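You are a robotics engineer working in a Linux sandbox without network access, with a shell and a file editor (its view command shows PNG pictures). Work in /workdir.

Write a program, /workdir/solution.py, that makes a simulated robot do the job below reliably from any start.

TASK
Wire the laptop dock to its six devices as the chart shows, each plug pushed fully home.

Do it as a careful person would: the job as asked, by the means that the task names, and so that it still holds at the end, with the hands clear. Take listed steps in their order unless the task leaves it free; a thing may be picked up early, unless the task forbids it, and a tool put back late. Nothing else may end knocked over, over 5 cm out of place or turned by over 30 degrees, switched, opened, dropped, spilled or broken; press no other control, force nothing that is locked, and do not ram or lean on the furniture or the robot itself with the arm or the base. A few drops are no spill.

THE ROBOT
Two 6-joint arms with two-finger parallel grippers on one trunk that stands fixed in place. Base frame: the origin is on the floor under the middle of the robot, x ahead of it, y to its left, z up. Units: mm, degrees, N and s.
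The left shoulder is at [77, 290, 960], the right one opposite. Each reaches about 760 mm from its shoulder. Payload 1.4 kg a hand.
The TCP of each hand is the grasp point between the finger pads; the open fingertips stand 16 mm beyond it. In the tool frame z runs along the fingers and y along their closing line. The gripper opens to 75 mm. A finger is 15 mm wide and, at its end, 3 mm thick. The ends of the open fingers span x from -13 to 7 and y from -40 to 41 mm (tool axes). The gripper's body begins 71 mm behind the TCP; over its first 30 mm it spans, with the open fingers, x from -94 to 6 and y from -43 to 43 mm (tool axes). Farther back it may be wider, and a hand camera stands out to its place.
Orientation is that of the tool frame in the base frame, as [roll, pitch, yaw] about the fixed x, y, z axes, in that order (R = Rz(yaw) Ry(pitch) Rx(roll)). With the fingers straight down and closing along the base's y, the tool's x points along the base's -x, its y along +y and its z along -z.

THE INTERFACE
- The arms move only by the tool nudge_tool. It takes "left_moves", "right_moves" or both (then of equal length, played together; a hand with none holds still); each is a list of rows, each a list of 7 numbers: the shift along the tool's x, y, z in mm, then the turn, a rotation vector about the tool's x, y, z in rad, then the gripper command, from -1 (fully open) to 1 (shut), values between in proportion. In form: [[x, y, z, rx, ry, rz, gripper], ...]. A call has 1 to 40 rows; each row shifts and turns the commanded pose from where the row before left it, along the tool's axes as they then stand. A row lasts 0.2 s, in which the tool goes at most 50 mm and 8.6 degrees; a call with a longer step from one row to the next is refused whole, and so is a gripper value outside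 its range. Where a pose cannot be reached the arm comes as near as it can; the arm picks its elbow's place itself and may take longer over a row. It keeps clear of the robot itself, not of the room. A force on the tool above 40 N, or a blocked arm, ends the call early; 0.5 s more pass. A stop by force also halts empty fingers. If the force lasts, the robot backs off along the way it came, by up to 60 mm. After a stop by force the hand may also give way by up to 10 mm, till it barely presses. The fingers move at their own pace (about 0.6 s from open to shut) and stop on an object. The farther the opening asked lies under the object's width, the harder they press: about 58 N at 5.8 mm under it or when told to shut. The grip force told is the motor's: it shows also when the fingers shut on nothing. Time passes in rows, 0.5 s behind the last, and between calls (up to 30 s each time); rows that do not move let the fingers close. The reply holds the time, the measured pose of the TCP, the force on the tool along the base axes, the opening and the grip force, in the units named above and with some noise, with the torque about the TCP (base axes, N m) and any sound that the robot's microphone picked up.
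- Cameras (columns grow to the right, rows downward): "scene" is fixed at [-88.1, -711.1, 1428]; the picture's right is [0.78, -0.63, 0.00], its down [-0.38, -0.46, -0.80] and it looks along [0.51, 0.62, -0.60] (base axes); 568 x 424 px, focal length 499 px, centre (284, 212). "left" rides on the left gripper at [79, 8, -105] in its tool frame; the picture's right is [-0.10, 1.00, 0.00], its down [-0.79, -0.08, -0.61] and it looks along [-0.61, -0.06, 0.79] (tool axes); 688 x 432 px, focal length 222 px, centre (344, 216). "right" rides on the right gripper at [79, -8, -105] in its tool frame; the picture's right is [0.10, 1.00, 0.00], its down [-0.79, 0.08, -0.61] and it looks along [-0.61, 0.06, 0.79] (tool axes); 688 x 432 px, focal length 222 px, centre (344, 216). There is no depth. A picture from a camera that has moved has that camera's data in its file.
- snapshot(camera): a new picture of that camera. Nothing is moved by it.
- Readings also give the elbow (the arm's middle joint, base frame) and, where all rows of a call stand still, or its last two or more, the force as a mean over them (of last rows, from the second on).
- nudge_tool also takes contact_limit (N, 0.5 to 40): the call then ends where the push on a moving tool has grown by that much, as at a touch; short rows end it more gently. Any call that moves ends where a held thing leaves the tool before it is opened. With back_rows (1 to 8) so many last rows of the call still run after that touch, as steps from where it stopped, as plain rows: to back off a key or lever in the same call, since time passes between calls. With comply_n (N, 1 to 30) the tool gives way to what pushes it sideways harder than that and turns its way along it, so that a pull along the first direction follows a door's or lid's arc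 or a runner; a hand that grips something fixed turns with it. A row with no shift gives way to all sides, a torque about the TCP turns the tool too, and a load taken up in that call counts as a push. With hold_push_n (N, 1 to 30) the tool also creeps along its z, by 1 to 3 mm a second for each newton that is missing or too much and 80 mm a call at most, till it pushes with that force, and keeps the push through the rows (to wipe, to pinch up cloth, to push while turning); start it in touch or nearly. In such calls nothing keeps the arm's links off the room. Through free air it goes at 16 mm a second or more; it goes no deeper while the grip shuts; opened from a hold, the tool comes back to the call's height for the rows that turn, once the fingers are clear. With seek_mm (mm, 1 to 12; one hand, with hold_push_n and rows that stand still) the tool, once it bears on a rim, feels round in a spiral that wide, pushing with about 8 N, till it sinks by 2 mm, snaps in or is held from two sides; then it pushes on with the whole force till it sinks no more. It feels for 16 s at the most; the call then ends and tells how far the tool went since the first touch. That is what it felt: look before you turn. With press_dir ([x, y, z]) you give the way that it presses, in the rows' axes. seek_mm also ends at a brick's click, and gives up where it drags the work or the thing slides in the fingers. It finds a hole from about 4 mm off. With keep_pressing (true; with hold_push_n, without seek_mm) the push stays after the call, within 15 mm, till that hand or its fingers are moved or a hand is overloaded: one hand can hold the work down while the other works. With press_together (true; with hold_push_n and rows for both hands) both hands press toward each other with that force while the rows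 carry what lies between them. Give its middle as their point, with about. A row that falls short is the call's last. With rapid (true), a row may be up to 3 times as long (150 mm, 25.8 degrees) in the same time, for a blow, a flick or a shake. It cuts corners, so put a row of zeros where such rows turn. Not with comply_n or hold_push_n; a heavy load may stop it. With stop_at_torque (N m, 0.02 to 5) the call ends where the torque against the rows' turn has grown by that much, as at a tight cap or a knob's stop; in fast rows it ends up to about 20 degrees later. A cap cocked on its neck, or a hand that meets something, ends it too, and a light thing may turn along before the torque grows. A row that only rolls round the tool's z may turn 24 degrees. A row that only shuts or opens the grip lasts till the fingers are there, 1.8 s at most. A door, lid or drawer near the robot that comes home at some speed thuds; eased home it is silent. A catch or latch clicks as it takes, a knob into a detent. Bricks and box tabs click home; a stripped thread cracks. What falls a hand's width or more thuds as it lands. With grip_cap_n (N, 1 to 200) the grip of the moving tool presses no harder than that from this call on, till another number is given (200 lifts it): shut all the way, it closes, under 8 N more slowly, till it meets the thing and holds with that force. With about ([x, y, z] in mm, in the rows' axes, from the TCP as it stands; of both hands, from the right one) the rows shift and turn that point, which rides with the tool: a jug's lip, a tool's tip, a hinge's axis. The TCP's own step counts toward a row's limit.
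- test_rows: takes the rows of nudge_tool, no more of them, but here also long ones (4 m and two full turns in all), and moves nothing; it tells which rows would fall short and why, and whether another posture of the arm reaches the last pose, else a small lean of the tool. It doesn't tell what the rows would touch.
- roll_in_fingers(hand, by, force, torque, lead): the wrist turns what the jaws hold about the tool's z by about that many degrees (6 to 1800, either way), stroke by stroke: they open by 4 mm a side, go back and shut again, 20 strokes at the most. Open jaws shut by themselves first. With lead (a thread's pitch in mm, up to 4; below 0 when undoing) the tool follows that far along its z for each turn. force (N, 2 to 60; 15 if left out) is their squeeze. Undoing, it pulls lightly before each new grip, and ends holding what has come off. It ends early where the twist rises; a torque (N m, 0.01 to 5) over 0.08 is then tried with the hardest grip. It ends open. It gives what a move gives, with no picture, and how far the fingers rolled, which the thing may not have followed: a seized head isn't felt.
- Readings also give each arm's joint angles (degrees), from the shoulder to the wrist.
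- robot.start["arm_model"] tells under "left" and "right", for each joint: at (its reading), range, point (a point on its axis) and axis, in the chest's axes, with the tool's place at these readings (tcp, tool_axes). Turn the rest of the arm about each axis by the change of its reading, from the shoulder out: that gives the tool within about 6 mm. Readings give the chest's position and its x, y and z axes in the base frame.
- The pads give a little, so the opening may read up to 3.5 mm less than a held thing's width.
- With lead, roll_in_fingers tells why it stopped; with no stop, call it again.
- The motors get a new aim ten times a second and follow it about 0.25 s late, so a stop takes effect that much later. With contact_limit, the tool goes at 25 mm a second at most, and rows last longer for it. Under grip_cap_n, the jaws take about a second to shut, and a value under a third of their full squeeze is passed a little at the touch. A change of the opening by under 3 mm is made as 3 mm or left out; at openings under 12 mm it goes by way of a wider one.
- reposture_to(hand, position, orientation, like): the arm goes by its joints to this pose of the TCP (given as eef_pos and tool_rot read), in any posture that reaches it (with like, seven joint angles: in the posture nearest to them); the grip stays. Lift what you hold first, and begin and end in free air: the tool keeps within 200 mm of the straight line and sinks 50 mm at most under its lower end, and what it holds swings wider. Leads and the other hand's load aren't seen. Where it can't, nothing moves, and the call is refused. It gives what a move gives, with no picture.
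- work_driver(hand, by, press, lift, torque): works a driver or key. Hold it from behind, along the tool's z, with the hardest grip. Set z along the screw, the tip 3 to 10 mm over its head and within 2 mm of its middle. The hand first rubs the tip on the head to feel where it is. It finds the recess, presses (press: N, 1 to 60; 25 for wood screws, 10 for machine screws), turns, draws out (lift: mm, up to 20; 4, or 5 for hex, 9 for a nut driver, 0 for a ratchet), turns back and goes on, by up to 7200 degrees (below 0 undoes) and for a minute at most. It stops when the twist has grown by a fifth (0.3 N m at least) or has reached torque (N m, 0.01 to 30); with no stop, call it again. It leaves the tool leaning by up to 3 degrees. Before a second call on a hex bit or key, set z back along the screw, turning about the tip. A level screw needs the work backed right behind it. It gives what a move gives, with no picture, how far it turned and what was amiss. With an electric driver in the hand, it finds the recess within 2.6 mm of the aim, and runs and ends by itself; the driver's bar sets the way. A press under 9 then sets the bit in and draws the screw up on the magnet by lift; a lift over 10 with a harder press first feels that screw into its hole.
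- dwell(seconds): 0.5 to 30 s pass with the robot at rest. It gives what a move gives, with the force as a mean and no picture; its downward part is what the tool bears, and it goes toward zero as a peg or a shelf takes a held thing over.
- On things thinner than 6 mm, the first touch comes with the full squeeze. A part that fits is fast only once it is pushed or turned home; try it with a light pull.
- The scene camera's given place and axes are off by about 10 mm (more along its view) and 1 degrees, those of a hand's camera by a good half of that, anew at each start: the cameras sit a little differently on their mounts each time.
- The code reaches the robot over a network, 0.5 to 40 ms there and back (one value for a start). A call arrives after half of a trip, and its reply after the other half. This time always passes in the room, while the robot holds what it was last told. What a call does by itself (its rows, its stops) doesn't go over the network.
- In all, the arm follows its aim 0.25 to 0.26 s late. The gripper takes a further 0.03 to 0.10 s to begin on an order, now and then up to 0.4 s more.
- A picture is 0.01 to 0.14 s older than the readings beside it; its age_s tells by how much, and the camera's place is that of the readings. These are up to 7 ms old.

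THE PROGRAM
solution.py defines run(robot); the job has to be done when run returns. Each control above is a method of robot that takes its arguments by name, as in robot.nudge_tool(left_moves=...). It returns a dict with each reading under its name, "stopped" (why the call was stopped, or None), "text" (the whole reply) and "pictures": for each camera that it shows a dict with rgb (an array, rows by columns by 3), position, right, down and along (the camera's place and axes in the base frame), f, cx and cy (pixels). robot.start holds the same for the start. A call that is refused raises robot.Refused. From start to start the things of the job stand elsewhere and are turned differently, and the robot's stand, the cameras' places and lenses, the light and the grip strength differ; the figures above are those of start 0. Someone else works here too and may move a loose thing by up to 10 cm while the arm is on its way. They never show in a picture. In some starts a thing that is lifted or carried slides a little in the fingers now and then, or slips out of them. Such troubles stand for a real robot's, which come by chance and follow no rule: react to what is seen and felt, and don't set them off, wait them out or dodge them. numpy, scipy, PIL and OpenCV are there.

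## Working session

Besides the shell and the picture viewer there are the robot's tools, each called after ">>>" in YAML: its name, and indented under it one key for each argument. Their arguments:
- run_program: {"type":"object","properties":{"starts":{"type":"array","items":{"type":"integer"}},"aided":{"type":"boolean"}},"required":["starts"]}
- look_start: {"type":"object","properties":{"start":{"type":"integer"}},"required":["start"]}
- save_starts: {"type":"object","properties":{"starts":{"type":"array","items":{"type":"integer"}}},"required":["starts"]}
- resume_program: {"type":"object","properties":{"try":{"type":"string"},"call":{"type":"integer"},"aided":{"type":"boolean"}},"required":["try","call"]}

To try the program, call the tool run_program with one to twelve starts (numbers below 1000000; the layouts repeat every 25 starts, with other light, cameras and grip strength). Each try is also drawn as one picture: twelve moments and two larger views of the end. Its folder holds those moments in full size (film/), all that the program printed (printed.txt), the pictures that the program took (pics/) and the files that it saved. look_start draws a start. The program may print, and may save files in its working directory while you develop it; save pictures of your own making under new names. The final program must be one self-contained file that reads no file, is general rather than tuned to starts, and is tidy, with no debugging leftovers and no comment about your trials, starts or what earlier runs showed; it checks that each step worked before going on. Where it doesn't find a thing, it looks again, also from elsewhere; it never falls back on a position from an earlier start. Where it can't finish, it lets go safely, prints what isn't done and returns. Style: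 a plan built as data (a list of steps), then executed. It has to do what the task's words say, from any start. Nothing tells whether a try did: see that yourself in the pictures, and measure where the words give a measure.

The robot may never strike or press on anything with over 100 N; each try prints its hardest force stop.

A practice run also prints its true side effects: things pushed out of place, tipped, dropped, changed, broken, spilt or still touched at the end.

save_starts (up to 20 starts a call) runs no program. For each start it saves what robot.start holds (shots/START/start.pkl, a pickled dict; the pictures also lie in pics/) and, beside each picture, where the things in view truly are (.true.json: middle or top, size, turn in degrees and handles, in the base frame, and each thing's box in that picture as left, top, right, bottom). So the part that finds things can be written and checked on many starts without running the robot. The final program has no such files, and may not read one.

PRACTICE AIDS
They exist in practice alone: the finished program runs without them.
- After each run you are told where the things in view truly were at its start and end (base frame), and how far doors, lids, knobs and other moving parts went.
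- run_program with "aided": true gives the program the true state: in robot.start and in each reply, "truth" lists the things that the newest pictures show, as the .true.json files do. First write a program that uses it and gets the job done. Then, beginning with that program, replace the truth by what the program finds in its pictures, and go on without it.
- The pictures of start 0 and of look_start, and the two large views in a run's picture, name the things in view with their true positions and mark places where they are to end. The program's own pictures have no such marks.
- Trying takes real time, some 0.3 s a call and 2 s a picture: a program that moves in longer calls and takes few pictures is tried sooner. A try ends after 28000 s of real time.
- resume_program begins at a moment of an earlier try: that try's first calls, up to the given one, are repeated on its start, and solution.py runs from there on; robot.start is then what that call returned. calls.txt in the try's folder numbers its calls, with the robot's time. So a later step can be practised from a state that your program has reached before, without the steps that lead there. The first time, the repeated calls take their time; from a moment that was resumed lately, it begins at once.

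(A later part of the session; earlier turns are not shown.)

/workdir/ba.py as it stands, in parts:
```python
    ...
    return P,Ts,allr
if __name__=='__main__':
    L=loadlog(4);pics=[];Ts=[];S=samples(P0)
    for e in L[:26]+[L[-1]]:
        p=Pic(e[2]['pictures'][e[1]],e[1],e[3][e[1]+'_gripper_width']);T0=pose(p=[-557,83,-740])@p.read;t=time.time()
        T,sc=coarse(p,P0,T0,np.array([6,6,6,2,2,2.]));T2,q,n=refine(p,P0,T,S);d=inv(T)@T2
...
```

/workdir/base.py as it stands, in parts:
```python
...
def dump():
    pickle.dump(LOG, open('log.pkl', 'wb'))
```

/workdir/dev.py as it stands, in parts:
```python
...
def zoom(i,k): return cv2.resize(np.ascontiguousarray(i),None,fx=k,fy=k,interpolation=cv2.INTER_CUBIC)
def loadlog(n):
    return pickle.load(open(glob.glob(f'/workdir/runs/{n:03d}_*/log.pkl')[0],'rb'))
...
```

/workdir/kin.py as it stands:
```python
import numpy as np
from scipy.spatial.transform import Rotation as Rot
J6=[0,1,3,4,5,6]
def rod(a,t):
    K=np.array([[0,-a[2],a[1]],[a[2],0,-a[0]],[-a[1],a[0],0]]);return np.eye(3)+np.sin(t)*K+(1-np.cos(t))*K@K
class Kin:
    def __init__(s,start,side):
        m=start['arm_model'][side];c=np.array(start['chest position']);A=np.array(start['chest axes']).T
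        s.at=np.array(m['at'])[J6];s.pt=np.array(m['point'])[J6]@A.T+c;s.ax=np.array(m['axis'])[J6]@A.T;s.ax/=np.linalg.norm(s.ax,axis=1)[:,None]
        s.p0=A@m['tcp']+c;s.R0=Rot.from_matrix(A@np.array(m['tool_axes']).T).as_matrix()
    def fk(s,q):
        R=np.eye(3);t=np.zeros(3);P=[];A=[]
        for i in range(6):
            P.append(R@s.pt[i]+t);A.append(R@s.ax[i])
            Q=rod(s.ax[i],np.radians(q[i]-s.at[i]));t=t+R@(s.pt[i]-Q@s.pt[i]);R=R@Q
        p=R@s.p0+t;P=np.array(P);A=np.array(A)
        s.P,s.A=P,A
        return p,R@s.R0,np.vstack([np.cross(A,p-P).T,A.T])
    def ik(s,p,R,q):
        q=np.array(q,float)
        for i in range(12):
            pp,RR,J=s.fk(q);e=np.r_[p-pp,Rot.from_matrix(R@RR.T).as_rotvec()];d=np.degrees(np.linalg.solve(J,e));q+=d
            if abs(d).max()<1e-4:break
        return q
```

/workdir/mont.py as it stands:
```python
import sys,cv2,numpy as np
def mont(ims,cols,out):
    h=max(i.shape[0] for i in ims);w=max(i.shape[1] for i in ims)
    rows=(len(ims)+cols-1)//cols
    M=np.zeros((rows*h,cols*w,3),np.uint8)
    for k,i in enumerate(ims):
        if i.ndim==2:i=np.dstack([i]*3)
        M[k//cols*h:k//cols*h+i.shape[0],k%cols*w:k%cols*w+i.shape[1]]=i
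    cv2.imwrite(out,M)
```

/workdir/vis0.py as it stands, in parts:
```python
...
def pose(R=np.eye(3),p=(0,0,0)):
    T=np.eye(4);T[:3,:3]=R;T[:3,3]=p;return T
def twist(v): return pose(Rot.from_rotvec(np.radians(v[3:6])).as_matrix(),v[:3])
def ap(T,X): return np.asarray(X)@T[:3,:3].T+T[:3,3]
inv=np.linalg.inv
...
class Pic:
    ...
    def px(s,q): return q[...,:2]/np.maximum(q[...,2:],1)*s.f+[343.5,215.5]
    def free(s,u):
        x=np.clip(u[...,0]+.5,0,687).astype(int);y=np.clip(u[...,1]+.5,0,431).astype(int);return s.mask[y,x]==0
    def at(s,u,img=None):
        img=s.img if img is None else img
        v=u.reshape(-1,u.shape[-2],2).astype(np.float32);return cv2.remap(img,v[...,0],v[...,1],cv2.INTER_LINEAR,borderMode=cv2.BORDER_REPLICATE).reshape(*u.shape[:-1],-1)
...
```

View /workdir/v/a.png

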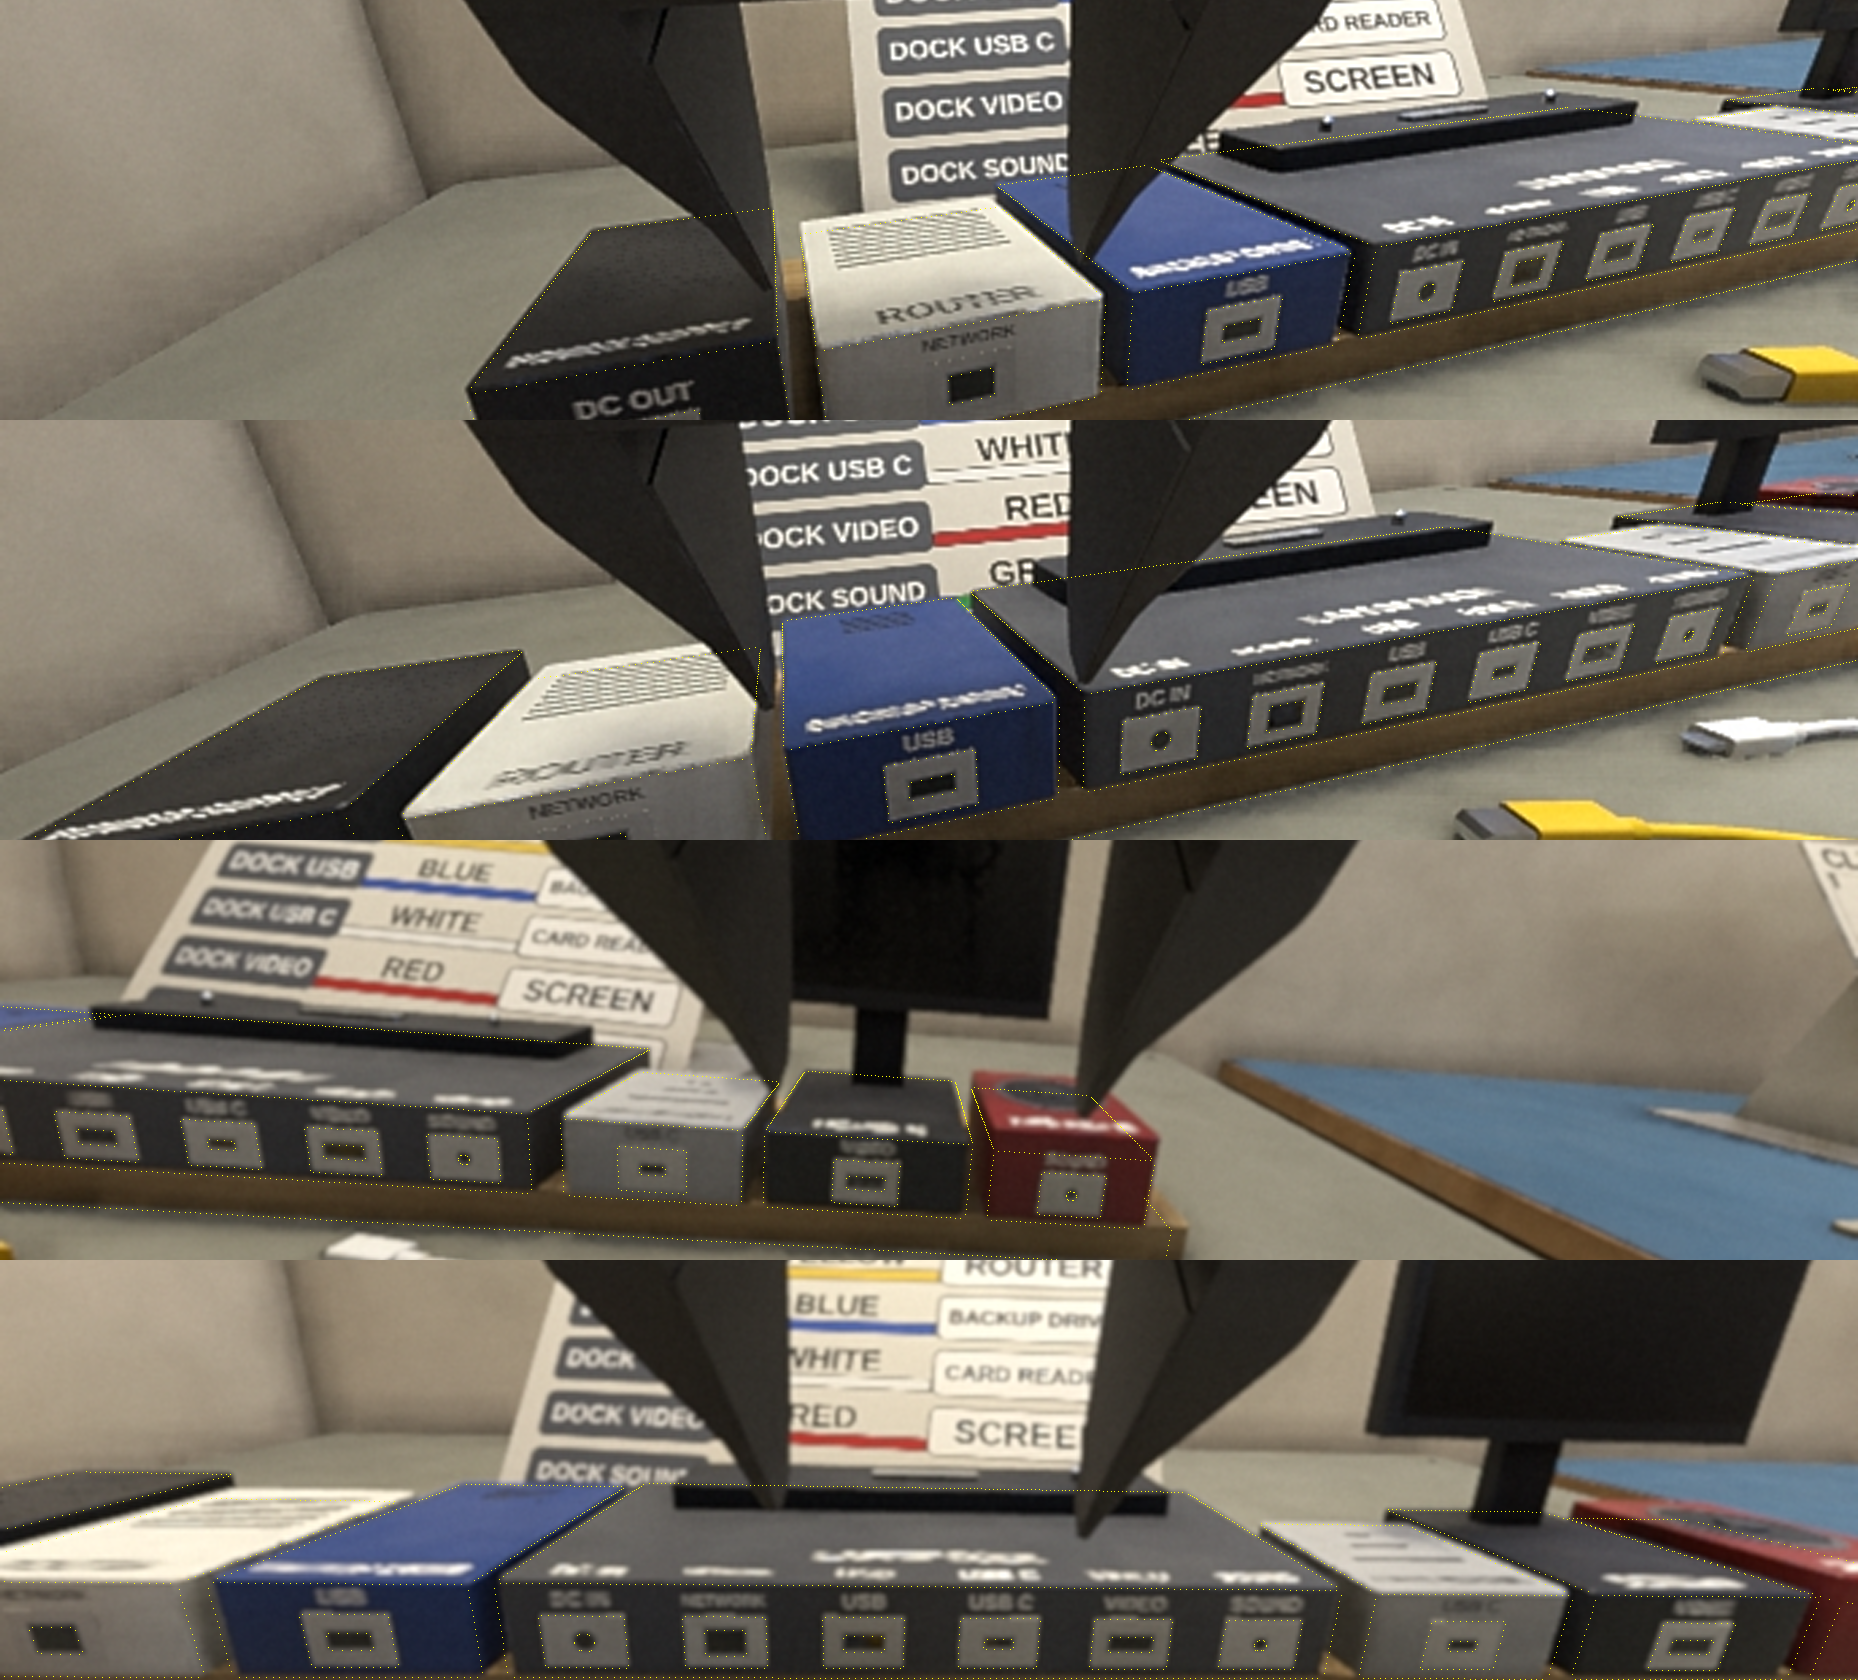

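```bash
cd /workdir; cat > pl1.py <<'E'
from ba import *
P,Ts,keep=pickle.load(open('ba2.pkl','rb'));L=loadlog(4)
E=L[2:26]+[L[-1]];E=[E[i] for i in keep];pics=[Pic(e[2]['pictures'][e[1]],e[1],e[3][e[1]+'_gripper_width']) for e in E]
tr={}
for e in E:
    for t in e[2]['truth']:
        if 'plug' in t['name']: tr[tuple(t['centre'])]=t
tr[(408,-118,745)]=dict(name='green plug',yaw=8,centre=[408,-118,745]);tr[(461,-492,745)]=dict(name='green plug',yaw=-175,centre=[461,-492,745])
if __name__=='__main__':
  ims=[]
  for c,t in sorted(tr.items(),key=lambda a:a[1]['name']):
    c=np.array(c)-[565,-85,740];best=[]
    for p,T in zip(pics,Ts):
        q=ap(inv(T),c);u=p.px(q)
        if q[2]>0 and all(p.free(u+np.array(o)) for o in ((0,0),(25,0),(-25,0),(0,-15))): v=T[:3,3]-c;best.append((np.linalg.norm(v)**2/max(v[2],1)*(1.3 if p.side=='right' else 1),p,T))
    if not best: continue
    _,p,T=min(best,key=lambda a:a[0]);k=5;yy,xx=np.mgrid[0:200,0:350];a=np.radians(t['yaw']+90);ex=np.array([np.cos(a),np.sin(a),0]);ey=np.cross([0,0,1],ex)
    X=c+((xx-175)/k)[...,None]*ex+((100-yy)/k)[...,None]*ey;I=p.at(p.px(ap(inv(T),X)),p.rgb.astype(np.float32))[...,::-1].astype(np.uint8).copy()
    for s in range(-30,31,5): cv2.circle(I,(175+s*k,100),2 if s%10==0 else 1,(255,0,255),-1)
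    for s in range(-15,16,5): cv2.circle(I,(175,100+s*k),1,(255,0,255),-1)
    cv2.putText(I,str(np.array(t['centre'],int))+str(np.round([(T[:3,3]-c)@ex,(T[:3,3]-c)@ey,T[2,3]])),(0,14),0,.45,(0,255,255));ims.append(I)
  mont(ims,4,'v/a.png')
E
python3 pl1.py
```

```text
(no output)
```

View /workdir/v/a.png

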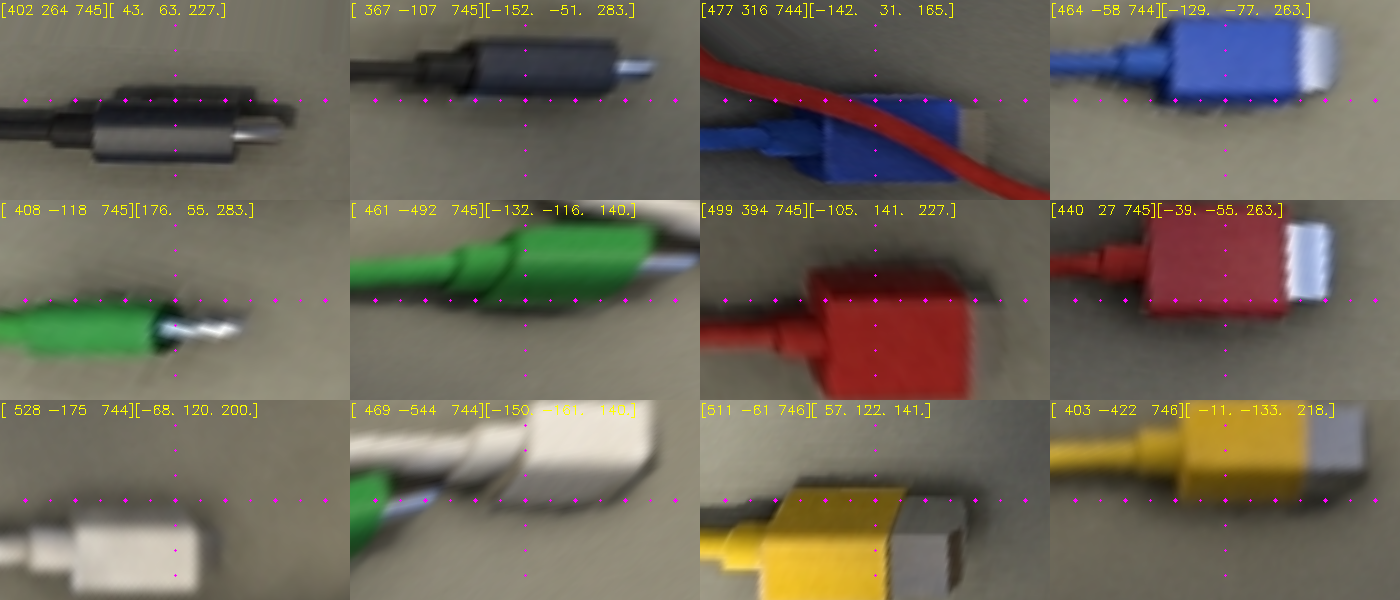

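```bash
cd /workdir; cat > vis1.py <<'E'
from vis0 import *
def along(segs,step):
    X=[];D=[]
    for a,b in segs:
        a,b=np.array(a,float),np.array(b,float);l=np.linalg.norm(b-a);m=max(1,int(round(l/step)));t=(np.arange(m)+.5)/m
        X.append(a+(b-a)*t[:,None]);D+=[(b-a)/l]*m
    return np.vstack(X),np.array(D)
def normals(pic,T,X,D):
    u=pic.px(ap(T,X));t=pic.px(ap(T,X+.2*D))-u;t/=np.linalg.norm(t,axis=1)[:,None]+1e-9
    return u,t,np.stack([t[:,1],-t[:,0]],1)
def measure2(pic,u,tn,nr,tone,reach):
    t=np.arange(-reach-1,reach+1.01,.5)
    pr=sum(pic.at(u[:,None]+nr[:,None]*t[None,:,None]+tn[:,None]*k) for k in (-1,0,1))/3
    g=((pr[:,:-2]-pr[:,2:])*np.broadcast_to(tone,(len(u),3))[:,None]).sum(2);t=t[1:-1]
    pk=(g[:,1:-1]>=g[:,2:])&(g[:,1:-1]>g[:,:-2])&(g[:,1:-1]>0);sc=np.where(pk,np.sqrt(abs(g[:,1:-1]))*np.exp(-.5*(t[1:-1]/(.7*reach))**2),0);j=sc.argmax(1)+1;i=np.arange(len(u))
    a,b,c=g[i,j-1],g[i,j],g[i,j+1];off=t[j]+.25*(a-c)/np.minimum(a-2*b+c,-1e-6)
    return np.where(sc.max(1)>0,off,0),np.where(sc.max(1)>0,np.clip((b-2)/8,0,1),0)
def search(score,sig,n=200,its=8):
    rng=np.random.default_rng(0);mu=np.zeros(6);L=np.diag(sig)
    for it in range(its):
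        v=mu+rng.standard_normal((n,6))@L.T;v[0]=mu;sc=score(v)
        e=v[np.argsort(.002*((v/sig)**2).sum(1)-sc)[:n//8]];L=np.linalg.cholesky(.7*(e-mu).T@(e-mu)/len(e)+.1*L@L.T+1e-9*np.eye(6));mu=e.mean(0)
    return mu,sc.max()
def moved(T,v,X): return ap(T,X@Rot.from_rotvec(np.radians(v[:,3:])).as_matrix().transpose(0,2,1)+v[:,None,:3])
def search_outline(pic,T,X,D,tone,sig):
    u,t,nr=normals(pic,T,X,D);img=cv2.GaussianBlur(pic.img@np.float32(tone),(0,0),1.2)
    def score(v):
        u=pic.px(moved(T,v,X));return np.tanh((pic.at(u-2*nr,img)-pic.at(u+2*nr,img))[...,0]/25).mean(1)
    return search(score,np.array(sig,float))
TONE=dict(black=(-.33,-.33,-.33),yellow=(.5,.3,-.8),blue=(-.6,-.2,.8),white=(.3,.3,.4),red=(.8,-.5,-.3),green=(-.7,1.,-.35))
def ring(w,h,r):
    if r>=w/2-1e-6: a=np.arange(20)*np.pi/10;return np.c_[w/2*np.cos(a),w/2*np.sin(a)]
    return np.array([(sy*(w/2-r)+r*np.cos(a),sz*(h/2-r)+r*np.sin(a)) for k,(sy,sz) in enumerate(((1,1),(-1,1),(-1,-1),(1,-1))) for a in (np.array([0,.5,1])+k)*np.pi/2])
def prism(x0,x1,rg): return np.vstack([np.c_[np.full(len(rg),x),rg] for x in (x0,x1)])
def hull(pic,T,V):
    return cv2.convexHull(pic.px(ap(T,V)).astype(np.float32),returnPoints=False)[:,0]
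def inside(pic,T,V,u,m=0):
    h=cv2.convexHull(pic.px(ap(T,V)).astype(np.float32));return np.array([cv2.pointPolygonTest(h,(float(a),float(b)),True)>-m for a,b in u])
E
cat > pl2.py <<'E'
from pl1 import *
from vis1 import *
from scipy.optimize import least_squares
DIM=dict(black=[27,11,11,9],yellow=[25,14,12,12],blue=[26,16,9,8],white=[24,12,8,6],red=[28,21,11,8],green=[26,10,10,14])
def body(c,d): return prism(-d[0],0,ring(d[1],d[2],d[1]/2 if c in('black','green') else 1.))
out=[]
for c,t in sorted(tr.items(),key=lambda a:a[1]['name']):
    col=t['name'].split()[0];d=np.array(DIM[col],float);c0=np.array(c)-[572,-84,740];a=t['yaw']+90
    Tp=pose(Rot.from_euler('z',a,degrees=True).as_matrix(),c0)@pose(p=[(d[0]-d[3])/2,0,0]);views=[]
    for p,T in zip(pics,Ts):
        q=ap(inv(T),c0);u=p.px(q)
        if 0<q[2] and np.linalg.norm(q)<330 and all(p.free(u+np.array(o)) for o in ((0,0),(25,0),(-25,0),(0,-15),(0,15))): views.append((p,T))
    if len(views)<2: continue
    def outl(p,Tc,d):
        V=body(col,d);h=hull(p,Tc,V);return h
    p,T=min(views,key=lambda a:np.linalg.norm(a[1][:3,3]-c0));V=body(col,d);h=hull(p,inv(T)@Tp,V);X,D=along(zip(V[h],V[np.roll(h,-1)]),1.5)
    v,sc=search_outline(p,inv(T)@Tp,X,D,TONE[col],[6,5,.01,.01,.01,3]);Tp=Tp@twist(v);x=np.r_[np.zeros(6),d[:3]]
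    for reach in (4,3,2,1.5):
        ob=[]
        for p,T in views:
            Tc=inv(T)@Tp@twist(x[:6]);V=body(col,x[6:]);h=hull(p,Tc,V);h2=np.roll(h,-1)
            ii=[(i,j,(k+.5)/m) for i,j in zip(h,h2) for m in [max(1,round(np.linalg.norm(V[i]-V[j])/1.5))] for k in range(m)];i,j,s=map(np.array,zip(*ii))
            X=V[i]+(V[j]-V[i])*s[:,None];u,tn,nr=normals(p,Tc,X,V[j]-V[i]);off,w=measure2(p,u,tn,nr,TONE[col],reach)
            w*=~inside(p,Tc,prism(-x[6]-25,-x[6],ring(8,8,4)),u,1);ob.append((p,T,i,j,s,nr,(nr*u).sum(1)+off,w))
        def res(x):
            V=body(col,x[6:]);return np.concatenate([np.sqrt(w)*((nr*p.px(ap(inv(T)@Tp@twist(x[:6]),V[i]+(V[j]-V[i])*s[:,None]))).sum(1)-m) for p,T,i,j,s,nr,m,w in ob]+[x[3:5]*3,(x[6:]-d[:3])*.2])
        x=least_squares(res,x,loss='cauchy',f_scale=.5).x
    Tf=Tp@twist(x[:6]);cen=ap(Tf,[-(d[0]-d[3])/2,0,0]);print(col,len(views),'%.2f'%sc,c,cen,'dims',x[6:],'med %.2f'%np.median(abs(res(x))))
    if col!='green': out.append((c,cen))
A=np.array([o[0] for o in out],float);B=np.array([o[1] for o in out]);a=A[:,0]+1j*A[:,1];b=B[:,0]+1j*B[:,1]
k=np.linalg.lstsq(np.c_[b,np.ones(len(b))],a,rcond=None)[0];print(abs(k[0]),np.degrees(np.angle(k[0])),k[1],np.round(a-b*k[0]-k[1],1),B[:,2]*abs(k[0])+740-A[:,2])
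E
python3 pl2.py
```

```text
blue 3 0.20 (477.0, 316.0, 744.0) [-97.68 392.8    8.37] dims [31.53 16.    8.28] med 0.00
blue 6 0.90 (464.0, -58.0, 744.0) [-93.92  23.75   7.57] dims [24.15 16.31  2.33] med 0.21
green 2 0.83 (408, -118, 745) [-150.36  -40.18    5.27] dims [23.82 10.16 10.  ] med 0.21
green 4 0.83 (461, -492, 745) [ -94.66 -420.09    4.06] dims [22.95 11.19 10.  ] med 0.13
red 2 0.90 (499.0, 394.0, 745.0) [-57.62 484.22   4.38] dims [26.81 20.43 10.67] med 0.14
red 6 0.86 (440.0, 27.0, 745.0) [-118.03  109.71    5.61] dims [26.77 20.92  9.71] med 0.17
white 8 0.26 (528.0, -175.0, 744.0) [ -44.62 -101.28   -2.34] dims [11.17 12.    8.  ] med 0.00
white 2 0.32 (469.0, -544.0, 744.0) [-103.03 -456.72   -0.5 ] dims [24.33 12.    8.  ] med 0.00
yellow 8 0.84 (511.0, -61.0, 746.0) [-45.51  18.45   5.37] dims [23.42 13.39 11.86] med 0.08
yellow 2 0.86 (403.0, -422.0, 746.0) [-154.53 -348.25    5.89] dims [23.91 13.57 11.28] med 0.15
0.9957656074779827 0.17193171907370877 (562.9097759897232-80.37759444740063j) [12.5+5.5j -5.3-1.j  -5.1-7.6j -5.1-1.5j  9.2+6.4j  7.3-8.5j -6.5+1.1j -7.1+5.6j] [ 4.33  3.54 -0.64  0.58 -6.33 -4.5  -0.66 -0.14]
```

```bash
cd /workdir; sed -i 's/\[572,-84,740\]/[559,-82,740]/' pl2.py; sed -i 's/a=t\[.yaw.\]+90$/a=t["yaw"]+90;c0[:2]*=1.015/' pl2.py; python3 pl2.py
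```

```text
black 2 0.62 (402.0, 264.0, 745.0) [-159.92  356.8     1.28] dims [27.    8.44 11.  ] med 0.18
black 2 0.82 (367.0, -107.0, 745.0) [-192.4   -27.76    6.66] dims [27.7  11.05 11.  ] med 0.14
blue 3 0.58 (477.0, 316.0, 744.0) [-80.44 404.11   3.91] dims [25.12 15.84  8.88] med 0.09
blue 5 0.71 (464.0, -58.0, 744.0) [-93.66  23.57   5.66] dims [24.45 15.8   6.1 ] med 0.15Traceback (most recent call last):
  File "/workdir/pl2.py", line 8, in <module>
    col=t['name'].split()[0];d=np.array(DIM[col],float);c0=np.array(c)-[559,-82,740];a=t["yaw"]+90;c0[:2]*=1.015
                                                                                                   ^^^^^^^^^^^^^
numpy._core._exceptions._UFuncOutputCastingError: Cannot cast ufunc 'multiply' output from dtype('float64') to dtype('int64') with casting rule 'same_kind'
```

```bash
cd /workdir; sed -i 's/\[559,-82,740\]/[559.,-82,740]/' pl2.py; python3 pl2.py
```

```text
black 2 0.62 (402.0, 264.0, 745.0) [-159.92  356.8     1.28] dims [27.    8.44 11.  ] med 0.18
black 2 0.82 (367.0, -107.0, 745.0) [-192.4   -27.76    6.66] dims [27.7  11.05 11.  ] med 0.14
blue 3 0.58 (477.0, 316.0, 744.0) [-80.44 404.11   3.91] dims [25.12 15.84  8.88] med 0.09
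blue 5 0.71 (464.0, -58.0, 744.0) [-93.66  23.57   5.66] dims [24.45 15.8   6.1 ] med 0.15
green 2 0.83 (408, -118, 745) [-150.36  -40.15    5.2 ] dims [23.76 10.17 10.  ] med 0.25
green 3 0.84 (461, -492, 745) [ -94.64 -419.97    3.94] dims [22.53 11.45 10.  ] med 0.04
red 2 0.90 (499.0, 394.0, 745.0) [-57.6  484.25   4.36] dims [26.81 20.41 10.69] med 0.14
red 6 0.86 (440.0, 27.0, 745.0) [-118.03  109.72    5.61] dims [26.77 20.92  9.72] med 0.17
white 8 0.88 (528.0, -175.0, 744.0) [-28.39 -97.58   6.82] dims [23.34 11.57  0.9 ] med 0.05
yellow 8 0.84 (511.0, -61.0, 746.0) [-45.5   18.46   5.35] dims [23.43 13.42 11.83] med 0.08
yellow 2 0.86 (403.0, -422.0, 746.0) [-154.54 -348.24    5.91] dims [23.89 13.57 11.3 ] med 0.16
0.9773728627218866 -0.08400631729384875 (555.4557223444274-80.6412511415493j) [ 2.3-4.3j -0.4+0.5j -0.4+1.6j  0.1-0.5j -0.9+1.3j -0.3+0.2j  0.4+1.j  -0. +1.5j -0.9-1.2j] [-3.75  1.51 -0.18  1.54 -0.74  0.48  2.66 -0.77 -0.22]
```

```bash
cd /workdir; cat > fg.py <<'E'
from dev import *
from vis1 import *
from scipy.optimize import least_squares
from scipy.sparse import lil_matrix
L=loadlog(4);S=[e for e in L if e[0]=='side']
p0=Pic(S[1][2]['pictures']['left'],'left',75)
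def tri(obs):
    return least_squares(lambda x:np.concatenate([p0.px(ap(inv(p0.M),x*[1,g,1]+[0,g*w/2,0]))-u for g,w,u in obs]),[0,0,0.]).x
print('tip',tri([(1,75.1,(404,185)),(1,15,(357,187)),(-1,75.1,(286,193)),(-1,15,(330,190))]))
print('B',tri([(1,75.1,(401,197)),(1,15,(357,200)),(-1,75.1,(291.5,206)),(-1,15,(333,202))]))
print('K1',tri([(1,75.1,(425,206)),(1,15,(371,212)),(-1,75.1,(272,213)),(-1,15,(320,214))]))
print('K2',tri([(1,75.1,(492,262)),(1,15,(423,266)),(1,38,(449,265))]),tri([(-1,15,(269,278)),(-1,38,(243,281))]))
print('C',tri([(1,75.1,(413,290)),(1,15,(366,292)),(1,38,(384,291))]))
E
python3 fg.py
```

```text
tip [ 2.68  1.92 23.61]
B [-8.84  1.29 25.66]
K1 [-2.36  9.1   4.85]
K2 [ -3.41  28.29 -39.94] [  3.48  23.96 -46.7 ]
C [-49.18   2.42 -21.63]
```

```bash
cd /workdir; cat > fg.py <<'E'
from dev import *
from vis1 import *
from scipy.optimize import least_squares
L=loadlog(4);S=[e for e in L if e[0]=='side']
# vertices: A inner near tip, B inner far tip, C inner far up, A2 outer tip, K1, K2
V0=np.array([[3,0,16],[-6,0,16],[-45,0,-28],[3,2.5,16],[2,8,-2],[2,24,-42.]])
SEG=[(0,1,.15,.85),(1,2,.05,.8),(3,0,.3,.7),(4,3,.1,.9),(5,4,.1,.9)]
def model(V,w):
    X=[];D=[];k=[]
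    for g in (1,-1):
        for n,((i,j,t0,t1),m) in enumerate(zip(SEG,(4,20,2,10,16))):
            a,b=V[i]*[1,g,1]+[0,g*w/2,0],V[j]*[1,g,1]+[0,g*w/2,0];t=np.linspace(t0,t1,m)[:,None];X.append(a+(b-a)*t);D+=[(a-b)*g/np.linalg.norm(b-a)]*m;k+=[n+5*(g<0)]*m
    return np.vstack(X),np.array(D),np.array(k)
groups=[]
for i in range(25):
    st=pickle.load(open(f'shots/{i}/start.pkl','rb'))
    for side in ('left','right'):
        groups.append([Pic(st['pictures'][side],side,st[side+'_gripper_width'])])
groups[0]+=[Pic(e[2]['pictures']['left'],'left',w) for e,w in ((S[1],75.1),(S[3],38.1),(S[5],15.))]
tone=TONE['black'];vs=[];V=V0.copy()
for g in groups:
    p=g[0];X,D,k=model(V,p.w);v,sc=search_outline(p,inv(p.M),X,D,tone,[4,4,5,.3,.3,.3]);vs.append(v);print('%.2f'%sc,end=' ')
vs=np.array(vs);print(vs.mean(0),vs.std(0));sig=np.array([4,4,4,.5,.5,.5])
for reach in (6,5,4,3,3,2,2,1.5):
    ob=[]
    for gi,g in enumerate(groups):
        for p in g:
            X,D,k=model(V,p.w);u,tn,nr=normals(p,inv(p.M)@twist(vs[gi]),X,D);off,w=measure2(p,u,tn,nr,tone,reach);ob.append((gi,p,nr,(nr*u).sum(1)+off,w*(4 if gi==0 else 1)))
    for it in range(3):
        n=18+6*len(groups);H=np.zeros((n,n));b=np.zeros(n);R=[]
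        for gi,p,nr,m,w in ob:
            f=lambda x:(nr*p.px(ap(inv(p.M)@twist(x[18:]),model(x[:18].reshape(6,3),p.w)[0]))).sum(1)-m
            x=np.r_[V.ravel(),vs[gi]];r=f(x);J=np.stack([(f(x+.01*e)-r)/.01 for e in np.eye(24)],1);W=w/(1+(r/(.25*reach))**2)**2/.25
            ii=np.r_[np.arange(18),18+6*gi+np.arange(6)];H[np.ix_(ii,ii)]+=J.T@(J*W[:,None]);b[ii]+=J.T@(W*r);R.append(np.where(w>.5,r,np.nan))
        pw=np.r_[1/np.array([[3,.01,.01],[3,.5,.5],[5,2,5],[3,1,.5],[5,5,5],[5,5,5]]).ravel()**2,np.tile(1/sig**2,len(groups))]
        d=-np.linalg.solve(H+np.diag(pw),b+pw*np.r_[(V-V0).ravel(),vs.ravel()]);V+=d[:18].reshape(6,3);vs+=d[18:].reshape(-1,6)
print(V);print(vs[::2].mean(0),vs[1::2].mean(0),vs.std(0));print(vs[:2]);R=np.array(R)
for s in ('left','right'):
    rr=R[[o[1].side==s for o in ob]];print([('%.2f/%.2f'%(np.nanmedian(rr[:,k==j]),np.nanmedian(abs(rr[:,k==j])))) for j in range(10)])
ims=[]
for gi,p in [(0,groups[0][3]),(1,groups[1][0]),(8,groups[8][0]),(21,groups[21][0])]:
    I=zoom(p.rgb[...,::-1],3)
    for u in p.px(ap(inv(p.M)@twist(vs[gi]),model(V,p.w)[0])): cv2.circle(I,tuple(((u+.5)*3).astype(int)),1,(0,255,255),-1)
    ims.append(I[500:850,660:1460])
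mont(ims,2,'v/a.png');pickle.dump((V,vs),open('fg.pkl','wb'))
E
python3 fg.py
```

```text
0.89 0.82 0.75 0.74 0.91 0.94 0.88 0.88 0.79 0.81 0.75 0.79 0.82 0.77 0.81 0.63 0.77 0.72 0.81 0.67 0.82 0.79 0.76 0.81 0.53 0.71 0.74 0.82 0.78 0.79 0.72 0.74 0.63 0.76 0.85 0.79 0.66 0.68 0.74 0.76 0.76 0.74 0.69 0.65 0.79 0.71 0.89 0.74 0.81 0.39 [ 0.99  0.09 -1.22 -0.07  0.16  0.06] [5.22 3.26 5.62 0.24 0.14 0.16]
[[  4.6    0.    16.  ]
 [ -8.    -0.04  15.26]
 [-44.83   1.56 -27.53]
 [  5.09   2.65  16.36]
 [  5.17   7.46 -11.05]
 [  5.22  20.77 -42.93]]
[ 0.21  0.91 -0.62 -0.06 -0.05  0.07] [ 0.1  -0.79 -0.44 -0.04  0.04 -0.01] [5.22 3.23 5.73 0.25 0.32 0.25]
[[-0.94  0.77  6.19  0.41 -0.16  0.5 ]
 [-5.03  0.62  6.76 -0.1  -0.04 -0.01]]
['0.01/0.12', '-0.01/0.14', '-0.02/0.08', '-0.00/0.05', '0.00/0.04', '-0.02/0.10', '0.01/0.17', '0.02/0.10', '0.02/0.05', '-0.02/0.07']
['-0.02/0.09', '-0.01/0.17', '0.00/0.11', '-0.02/0.06', '-0.01/0.05', '0.03/0.09', '-0.00/0.16', '0.01/0.12', '0.00/0.05', '-0.01/0.06']
```

View /workdir/v/a.png

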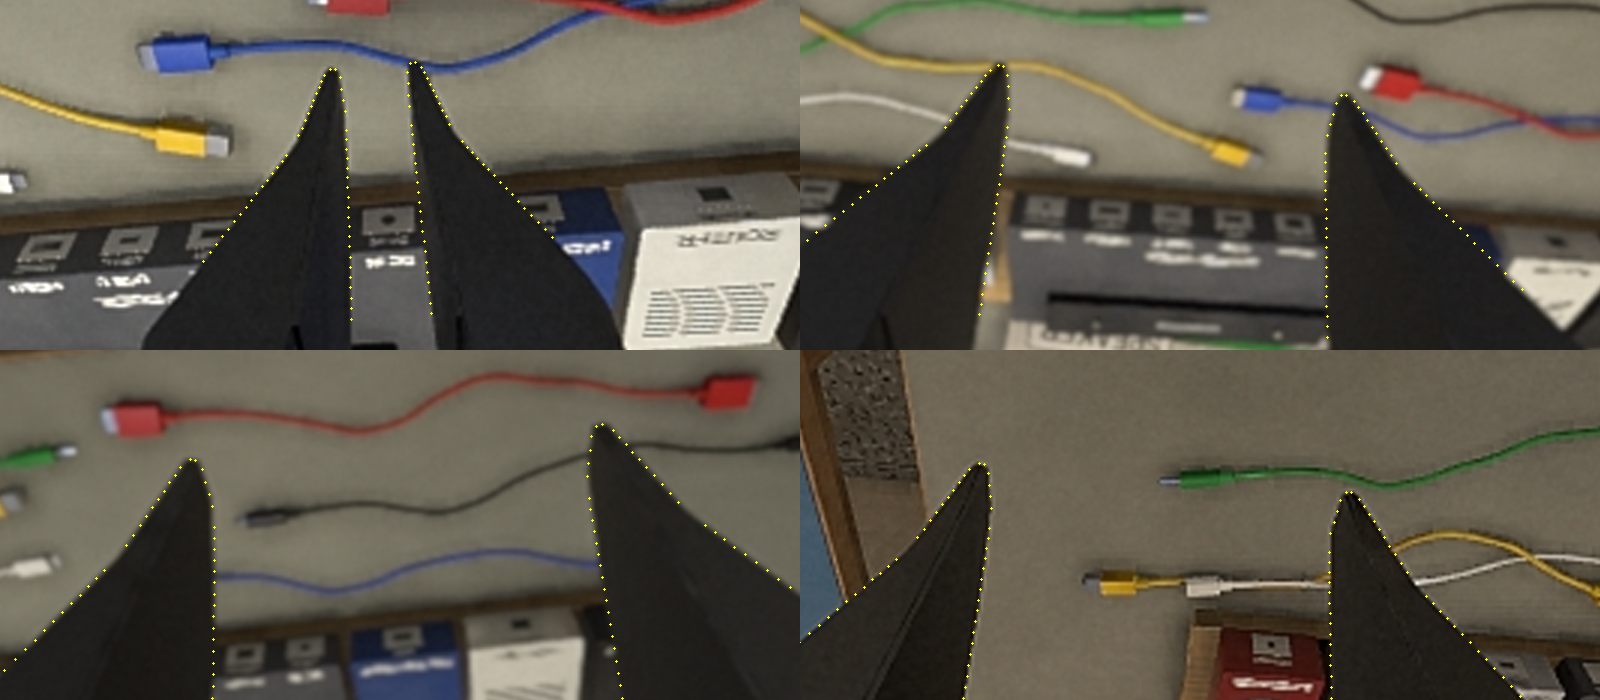

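```bash
cd /workdir; cat > dl.py <<'E'
from pl1 import *
from kin import *
V,vs=pickle.load(open('fg.pkl','rb'));st=L[0][2];B=pose(p=[555.5,-80.5,740]);k=45/46
for e,p,T in zip(E,pics,Ts):
    side=e[1];K=Kin(st,side);M=inv(inv(p.M)@twist(vs[0 if side=='left' else 1]));T=T.copy();T[:3,3]*=k;G=B@T@inv(M);r=e[3]
    q=np.array(r[side+'_joint angles'])[J6];qt=K.ik(G[:3,3],G[:3,:3],q);pp,R,J=K.fk(q)
    lever=[(pp-K.P[j])@np.cross(K.A[j],[0,0,1.]) for j in range(6)]
    print(side[0],q,qt-q,G[:3,3]-pp,np.round(q-K.ik(e[4],e[5],q),1))
E
python3 dl.py
```

```text
l [  0.1  20.4 102.4  36.8  90.3   0.2] [-0.23 -0.24  0.15  0.24 -1.18 -1.65] [-1.52 -0.57  0.66] [ 0.1 -0.  -1.   0.6  0.3  0.2]
l [ 0.  33.1 94.  23.3 90.1 -0.1] [-0.25 -0.17  0.23  0.23 -1.22 -1.64] [-1.94 -0.19 -0.25] [ 0.  -0.5  0.6  0.3  0.1 -0.1]
l [ -0.6  41.1  88.8  21.9  80.1 -17.6] [-0.3  -0.1   0.04  0.54 -1.12 -1.71] [-1.78  0.58  0.17] [ 0.1 -0.7  0.8  0.1  0.3  0.5]
l [11.7 37.3 95.4 13.2 91.5  2.7] [-0.51  0.    0.21  0.41 -1.22 -1.86] [-2.38  2.85 -1.9 ] [-0.3  0.9 -0.4  0.4 -0.8 -0.6]
l [ 13.1  44.4  77.1  36.6 103.1  30.4] [-0.57  0.06  0.02  0.32 -1.35 -1.83] [-1.82  2.67 -1.29] [-0.3 -0.8  0.7 -0.5 -0.4 -0.5]
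l [24.3 41.9 87.4 17.9 99.6 13.8] [-0.52  0.14  0.18  0.3  -1.01 -1.92] [-1.39  4.07 -2.89] [-0.1  1.  -0.5  0.5  0.2  0.2]
l [ 22.3  51.6  56.2  52.5  84.5 -16.7] [-0.36  0.23 -0.19  0.44 -0.93 -1.97] [-0.11  2.19 -1.32] [ 0.2 -0.9  0.5 -0.2  0.5  0.2]
l [ 35.2  50.   70.1  27.4 104.9  22.7] [-0.48  0.3   0.09  0.4  -0.98 -1.96] [-0.89  4.59 -4.39] [-0.1 -0.5 -0.1 -0.  -0.4 -0.3]
l [30.2 56.1 38.7 75.1 93.7 20.1] [-0.1   1.07 -1.87  1.3  -0.71 -1.6 ] [-0.37  0.17 -0.61] [ 0.  -0.8  1.  -0.9  0.3  0.2]
l [ 17.5   9.3 116.7  26.7  99.2  15.6] [-0.45 -0.21  0.12  0.44 -0.96 -1.71] [-2.08  2.09 -0.09] [-0.1  0.8  0.5  0.2  0.5  0.2]
r [ -8.9  11.5 115.   34.2  87.5  -8.5] [-0.37 -4.68  5.19 -5.48  0.26 -1.24] [-1.86 -3.67  5.62] [-0.2  0.4 -0.5  0.6  0.5 -0.3]
r [ -9.5  19.9 120.9   3.6  88.5  -2. ] [-0.06 -4.3   5.52 -6.07 -0.02 -1.11] [-3.96 -0.58 11.38] [ 0.4 -1.1  0.5  0.  -0.4 -0.4]
r [-12.9  26.5 113.1  13.7  74.6 -28.9] [-0.17 -4.01  5.57 -6.22  0.07 -1.2 ] [-2.23 -1.74  8.89] [ 0.1 -0.6  0.8 -1.   0.4  0.5]
r [  4.2  23.  118.4   5.1  96.5   9.8] [-1.16  3.09 -8.2   6.75  0.07 -1.39] [19.53 -8.73  9.84] [-0.3  0.9 -0.3  0.2 -0.6 -0.5]
r [  5.3  29.  103.2  27.7 105.6  37.2] [ 0.42 -4.24  5.87 -6.22  0.57 -0.58] [-2.29  0.85  7.52] [-0.2 -0.6  0.6 -0.5 -0.3 -0.5]
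r [ 18.3  28.8 106.3  12.2 105.   22.5] [ 0.98 -4.05  5.83 -6.25  1.11 -0.28] [-4.9   3.01 10.3 ] [-0.3 -0.8 -0.3  0.4  0.1  0.2]
r [ 18.4  36.8  82.5  40.5  86.5 -10.3] [ 0.66 -4.67  7.06 -7.09  0.89 -0.34] [-1.91  1.98  6.38] [-0.1 -1.   1.1 -0.6  0.4  0.6]
r [ 29.4  40.9  86.5  23.8 109.7  31.9] [ 1.34 -4.04  6.56 -6.8   1.33  0.01] [-5.8   5.85  9.04] [-0.3 -0.6  0.6  0.3 -0.8 -0.4]
r [30.3 52.4 44.3 73.2 95.3 30.3] [ 1.16 -6.11 10.59 -8.74  1.01  0.29] [-2.33  6.87  2.67] [-0.2 -0.6 -0.6 -0.3  0.2  0.2]
r [ 18.7   4.8 121.   26.   99.9  16.8] [ 1.06 -4.53  4.35 -4.55  1.08 -0.08] [-2.62  2.59  9.02] [-0.1  0.2  0.5 -0.2  0.7  0.4]
l [33.8 46.5 56.6 76.6 89.8 33.7] [-0.37  0.89 -1.42  1.03 -0.73 -1.49] [ 1.07  1.24 -0.03] [-0.3  0.  -1.1  0.7 -0.2 -0.4]
```

```bash
cd /workdir; cat > dl.py <<'E'
from pl1 import *
from kin import *
from scipy.optimize import least_squares
V,vs=pickle.load(open('fg.pkl','rb'));st=L[0][2];B=pose(p=[555.5,-80.5,740]);k=45/46
def un(T): return np.r_[T[:3,3],np.degrees(Rot.from_matrix(T[:3,:3]).as_rotvec())]
for side in ('left','right'):
    D=[];K=Kin(st,side)
    for n,(e,p,T) in enumerate(zip(E,pics,Ts)):
        if e[1]!=side or n==13: continue
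        M=inv(inv(p.M)@twist(vs[0 if side=='left' else 1]));T=T.copy();T[:3,3]*=k;G=B@T@inv(M);r=e[3]
        q=np.array(r[side+'_joint angles'])[J6];q=K.ik(np.array(r[side+'_eef_pos']),Rot.from_euler('xyz',r[side+'_tool_rot'],degrees=True).as_matrix(),q);pp,R,J=K.fk(q);c=pp-R[:,2]*120
        lever=np.array([np.cross(K.A[j],c-K.P[j])[2] for j in range(6)])/400;D.append((q,G,lever,K.ik(e[4],e[5],q)-q));print(side[0],q,un(inv(pose(R,pp))@G))
    for name,sg in dict(joint=[5]*6+[.001]*15,tool=[.001]*6+[8]*3+[5]*3+[.001]*9,both=[1]*6+[8]*3+[5]*3+[.001]*9,sag=[1]*6+[8]*3+[5]*3+[1]*3+[.001]*6,lash=[1]*6+[8]*3+[5]*3+[1]*3+[.3]*6).items():
        def res(x):
            o=[]
            for q,G,lv,dq in D:
                pp,R,J=K.fk(q+x[:6]+np.r_[0,x[12:15]*lv[1:4],0,0]+x[15:21]*dq);o.append(un(inv(pose(R,pp)@twist(x[6:12]))@G))
            return np.array(o)
        x=least_squares(lambda x:np.r_[(res(x)/[.7,.7,.7,.2,.2,.2]).ravel(),x/sg],np.zeros(21)).x;print(' ',name,np.sqrt((res(x)**2).mean(0)),x)
E
python3 dl.py
```

```text
l [  0.05  20.33 102.39  36.77  90.26   0.16] [ 1.6  -0.79 -0.78  1.08  0.24  1.44]
l [-0.05 33.08 94.02 23.2  90.04 -0.11] [ 2.21 -0.42 -0.7   1.06  0.38  1.44]
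l [ -0.65  41.05  88.84  21.88  80.05 -17.66] [ 1.59 -0.41 -0.76  1.06  0.15  1.34]
l [11.72 37.3  95.43 13.2  91.51  2.68] [ 3.15  2.55 -0.03  0.92  0.63  1.4 ]
l [ 13.05  44.47  77.02  36.64 103.05  30.42] [1.41 2.97 0.49 0.73 0.97 1.47]
l [24.27 41.9  87.37 17.91 99.47 13.71] [3.33 3.89 1.36 0.45 0.8  1.52]
l [ 22.25  51.61  56.19  52.52  84.45 -16.77] [1.66 1.26 0.72 0.87 0.17 1.57]
l [ 35.19  50.05  70.11  27.44 104.86  22.71] [3.19 4.32 2.32 0.35 0.97 1.75]
l [30.22 56.01 38.75 75.06 93.66 20.1 ] [0.55 0.38 1.   0.42 0.76 1.51]
l [ 17.45   9.23 116.71  26.65  99.23  15.54] [ 2.4   1.75 -0.65  0.65  0.7   1.37]
l [33.78 46.43 56.7  76.48 89.78 33.69] [-0.85  1.23  0.06  0.27  0.87  1.13]
  joint [0.97 1.27 0.81 0.21 0.11 0.13] [-0.36  0.08  0.08  0.32 -1.01 -1.74 -0.   -0.   -0.   -0.    0.    0.   -0.   -0.   -0.   -0.   -0.    0.   -0.    0.    0.  ]
  tool [1.2  1.67 0.95 0.29 0.3  0.15] [-0.    0.    0.    0.   -0.   -0.    1.84  1.52  0.27  0.71  0.6   1.45 -0.   -0.   -0.   -0.   -0.    0.   -0.    0.   -0.  ]
  both [0.48 1.09 0.65 0.2  0.11 0.13] [-0.49  0.38  0.26  0.21 -1.24 -0.08 -2.38  0.5  -2.63 -0.14 -0.36  1.78 -0.   -0.   -0.   -0.   -0.    0.   -0.   -0.    0.  ]
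  sag [0.42 1.01 0.5  0.21 0.06 0.13] [-0.49 -0.59 -0.05  0.16 -1.22 -0.08 -2.27  0.46 -0.91 -0.15 -0.22  1.77 -0.57 -0.91 -0.66 -0.   -0.    0.   -0.    0.    0.  ]
  lash [0.33 0.94 0.32 0.2  0.06 0.09] [-0.45 -0.61  0.    0.09 -1.16 -0.08 -1.75  0.44 -1.43 -0.1  -0.15  1.77 -0.71 -0.67 -0.3  -0.34 -0.09 -0.   -0.01 -0.1   0.01]
r [ -8.79  11.49 115.    34.26  87.54  -8.42] [-0.25 -4.34 -5.82  1.18 -4.91 -1.08]
r [ -9.46  19.83 120.87   3.73  88.51  -1.95] [ -3.37  -1.32 -11.09   0.25  -4.87  -1.21]
r [-12.77  26.51 113.03  13.8   74.61 -28.87] [-1.7  -1.74 -9.12  2.43 -3.89 -2.22]
r [  5.33  29.07 103.07  27.82 105.6   37.24] [-1.06 -0.84 -7.78 -2.41 -3.91  0.3 ]
r [ 18.37  28.89 106.17  12.3  105.07  22.51] [ -1.74   1.88 -11.58  -1.26  -4.42   0.21]
r [ 18.39  36.82  82.41  40.55  86.55 -10.35] [-1.32  2.91 -6.08  1.42 -4.45 -1.15]
r [ 29.46  40.88  86.46  23.78 109.74  31.91] [  0.54   4.49 -10.76  -1.74  -3.99   0.43]
r [30.3  52.66 43.91 73.39 95.23 30.26] [ 1.97  6.53 -3.44 -1.52 -4.23 -0.36]
r [ 18.75   4.88 120.82  26.08  99.99  16.87] [-1.5   2.17 -9.07 -0.93 -4.72 -0.14]
  joint [4.28 3.   2.62 0.16 0.39 0.15] [ 0.63 -3.95  5.39 -5.82  0.81 -0.48  0.   -0.   -0.   -0.   -0.    0.   -0.   -0.    0.    0.    0.    0.    0.   -0.   -0.  ]
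  tool [1.56 3.23 2.53 1.54 0.37 0.9 ] [ 0.   -0.   -0.   -0.   -0.   -0.   -0.93  1.08 -8.3  -0.29 -4.38 -0.58  0.    0.    0.    0.   -0.    0.   -0.   -0.    0.  ]
  both [2.34 2.18 1.68 0.3  0.19 0.2 ] [ 0.77 -1.57  2.65 -4.72  0.57 -0.05  4.91 -3.96 -7.72  0.12 -1.02 -0.18 -0.    0.    0.    0.    0.    0.    0.    0.   -0.  ]
  sag [1.43 2.07 1.05 0.2  0.21 0.17] [ 0.82 -4.5   3.28 -4.65  0.89 -0.04  5.67 -3.13 -4.01 -0.14 -0.62 -0.17 -2.23  0.18  0.89  0.   -0.    0.    0.    0.   -0.  ]
  lash [1.39 1.99 0.98 0.22 0.21 0.21] [ 0.8  -4.49  3.16 -4.7   0.87 -0.05  5.66 -3.13 -4.04 -0.11 -0.62 -0.19 -2.25 -0.05  0.52  0.11 -0.06  0.06  0.16  0.03 -0.15]
```

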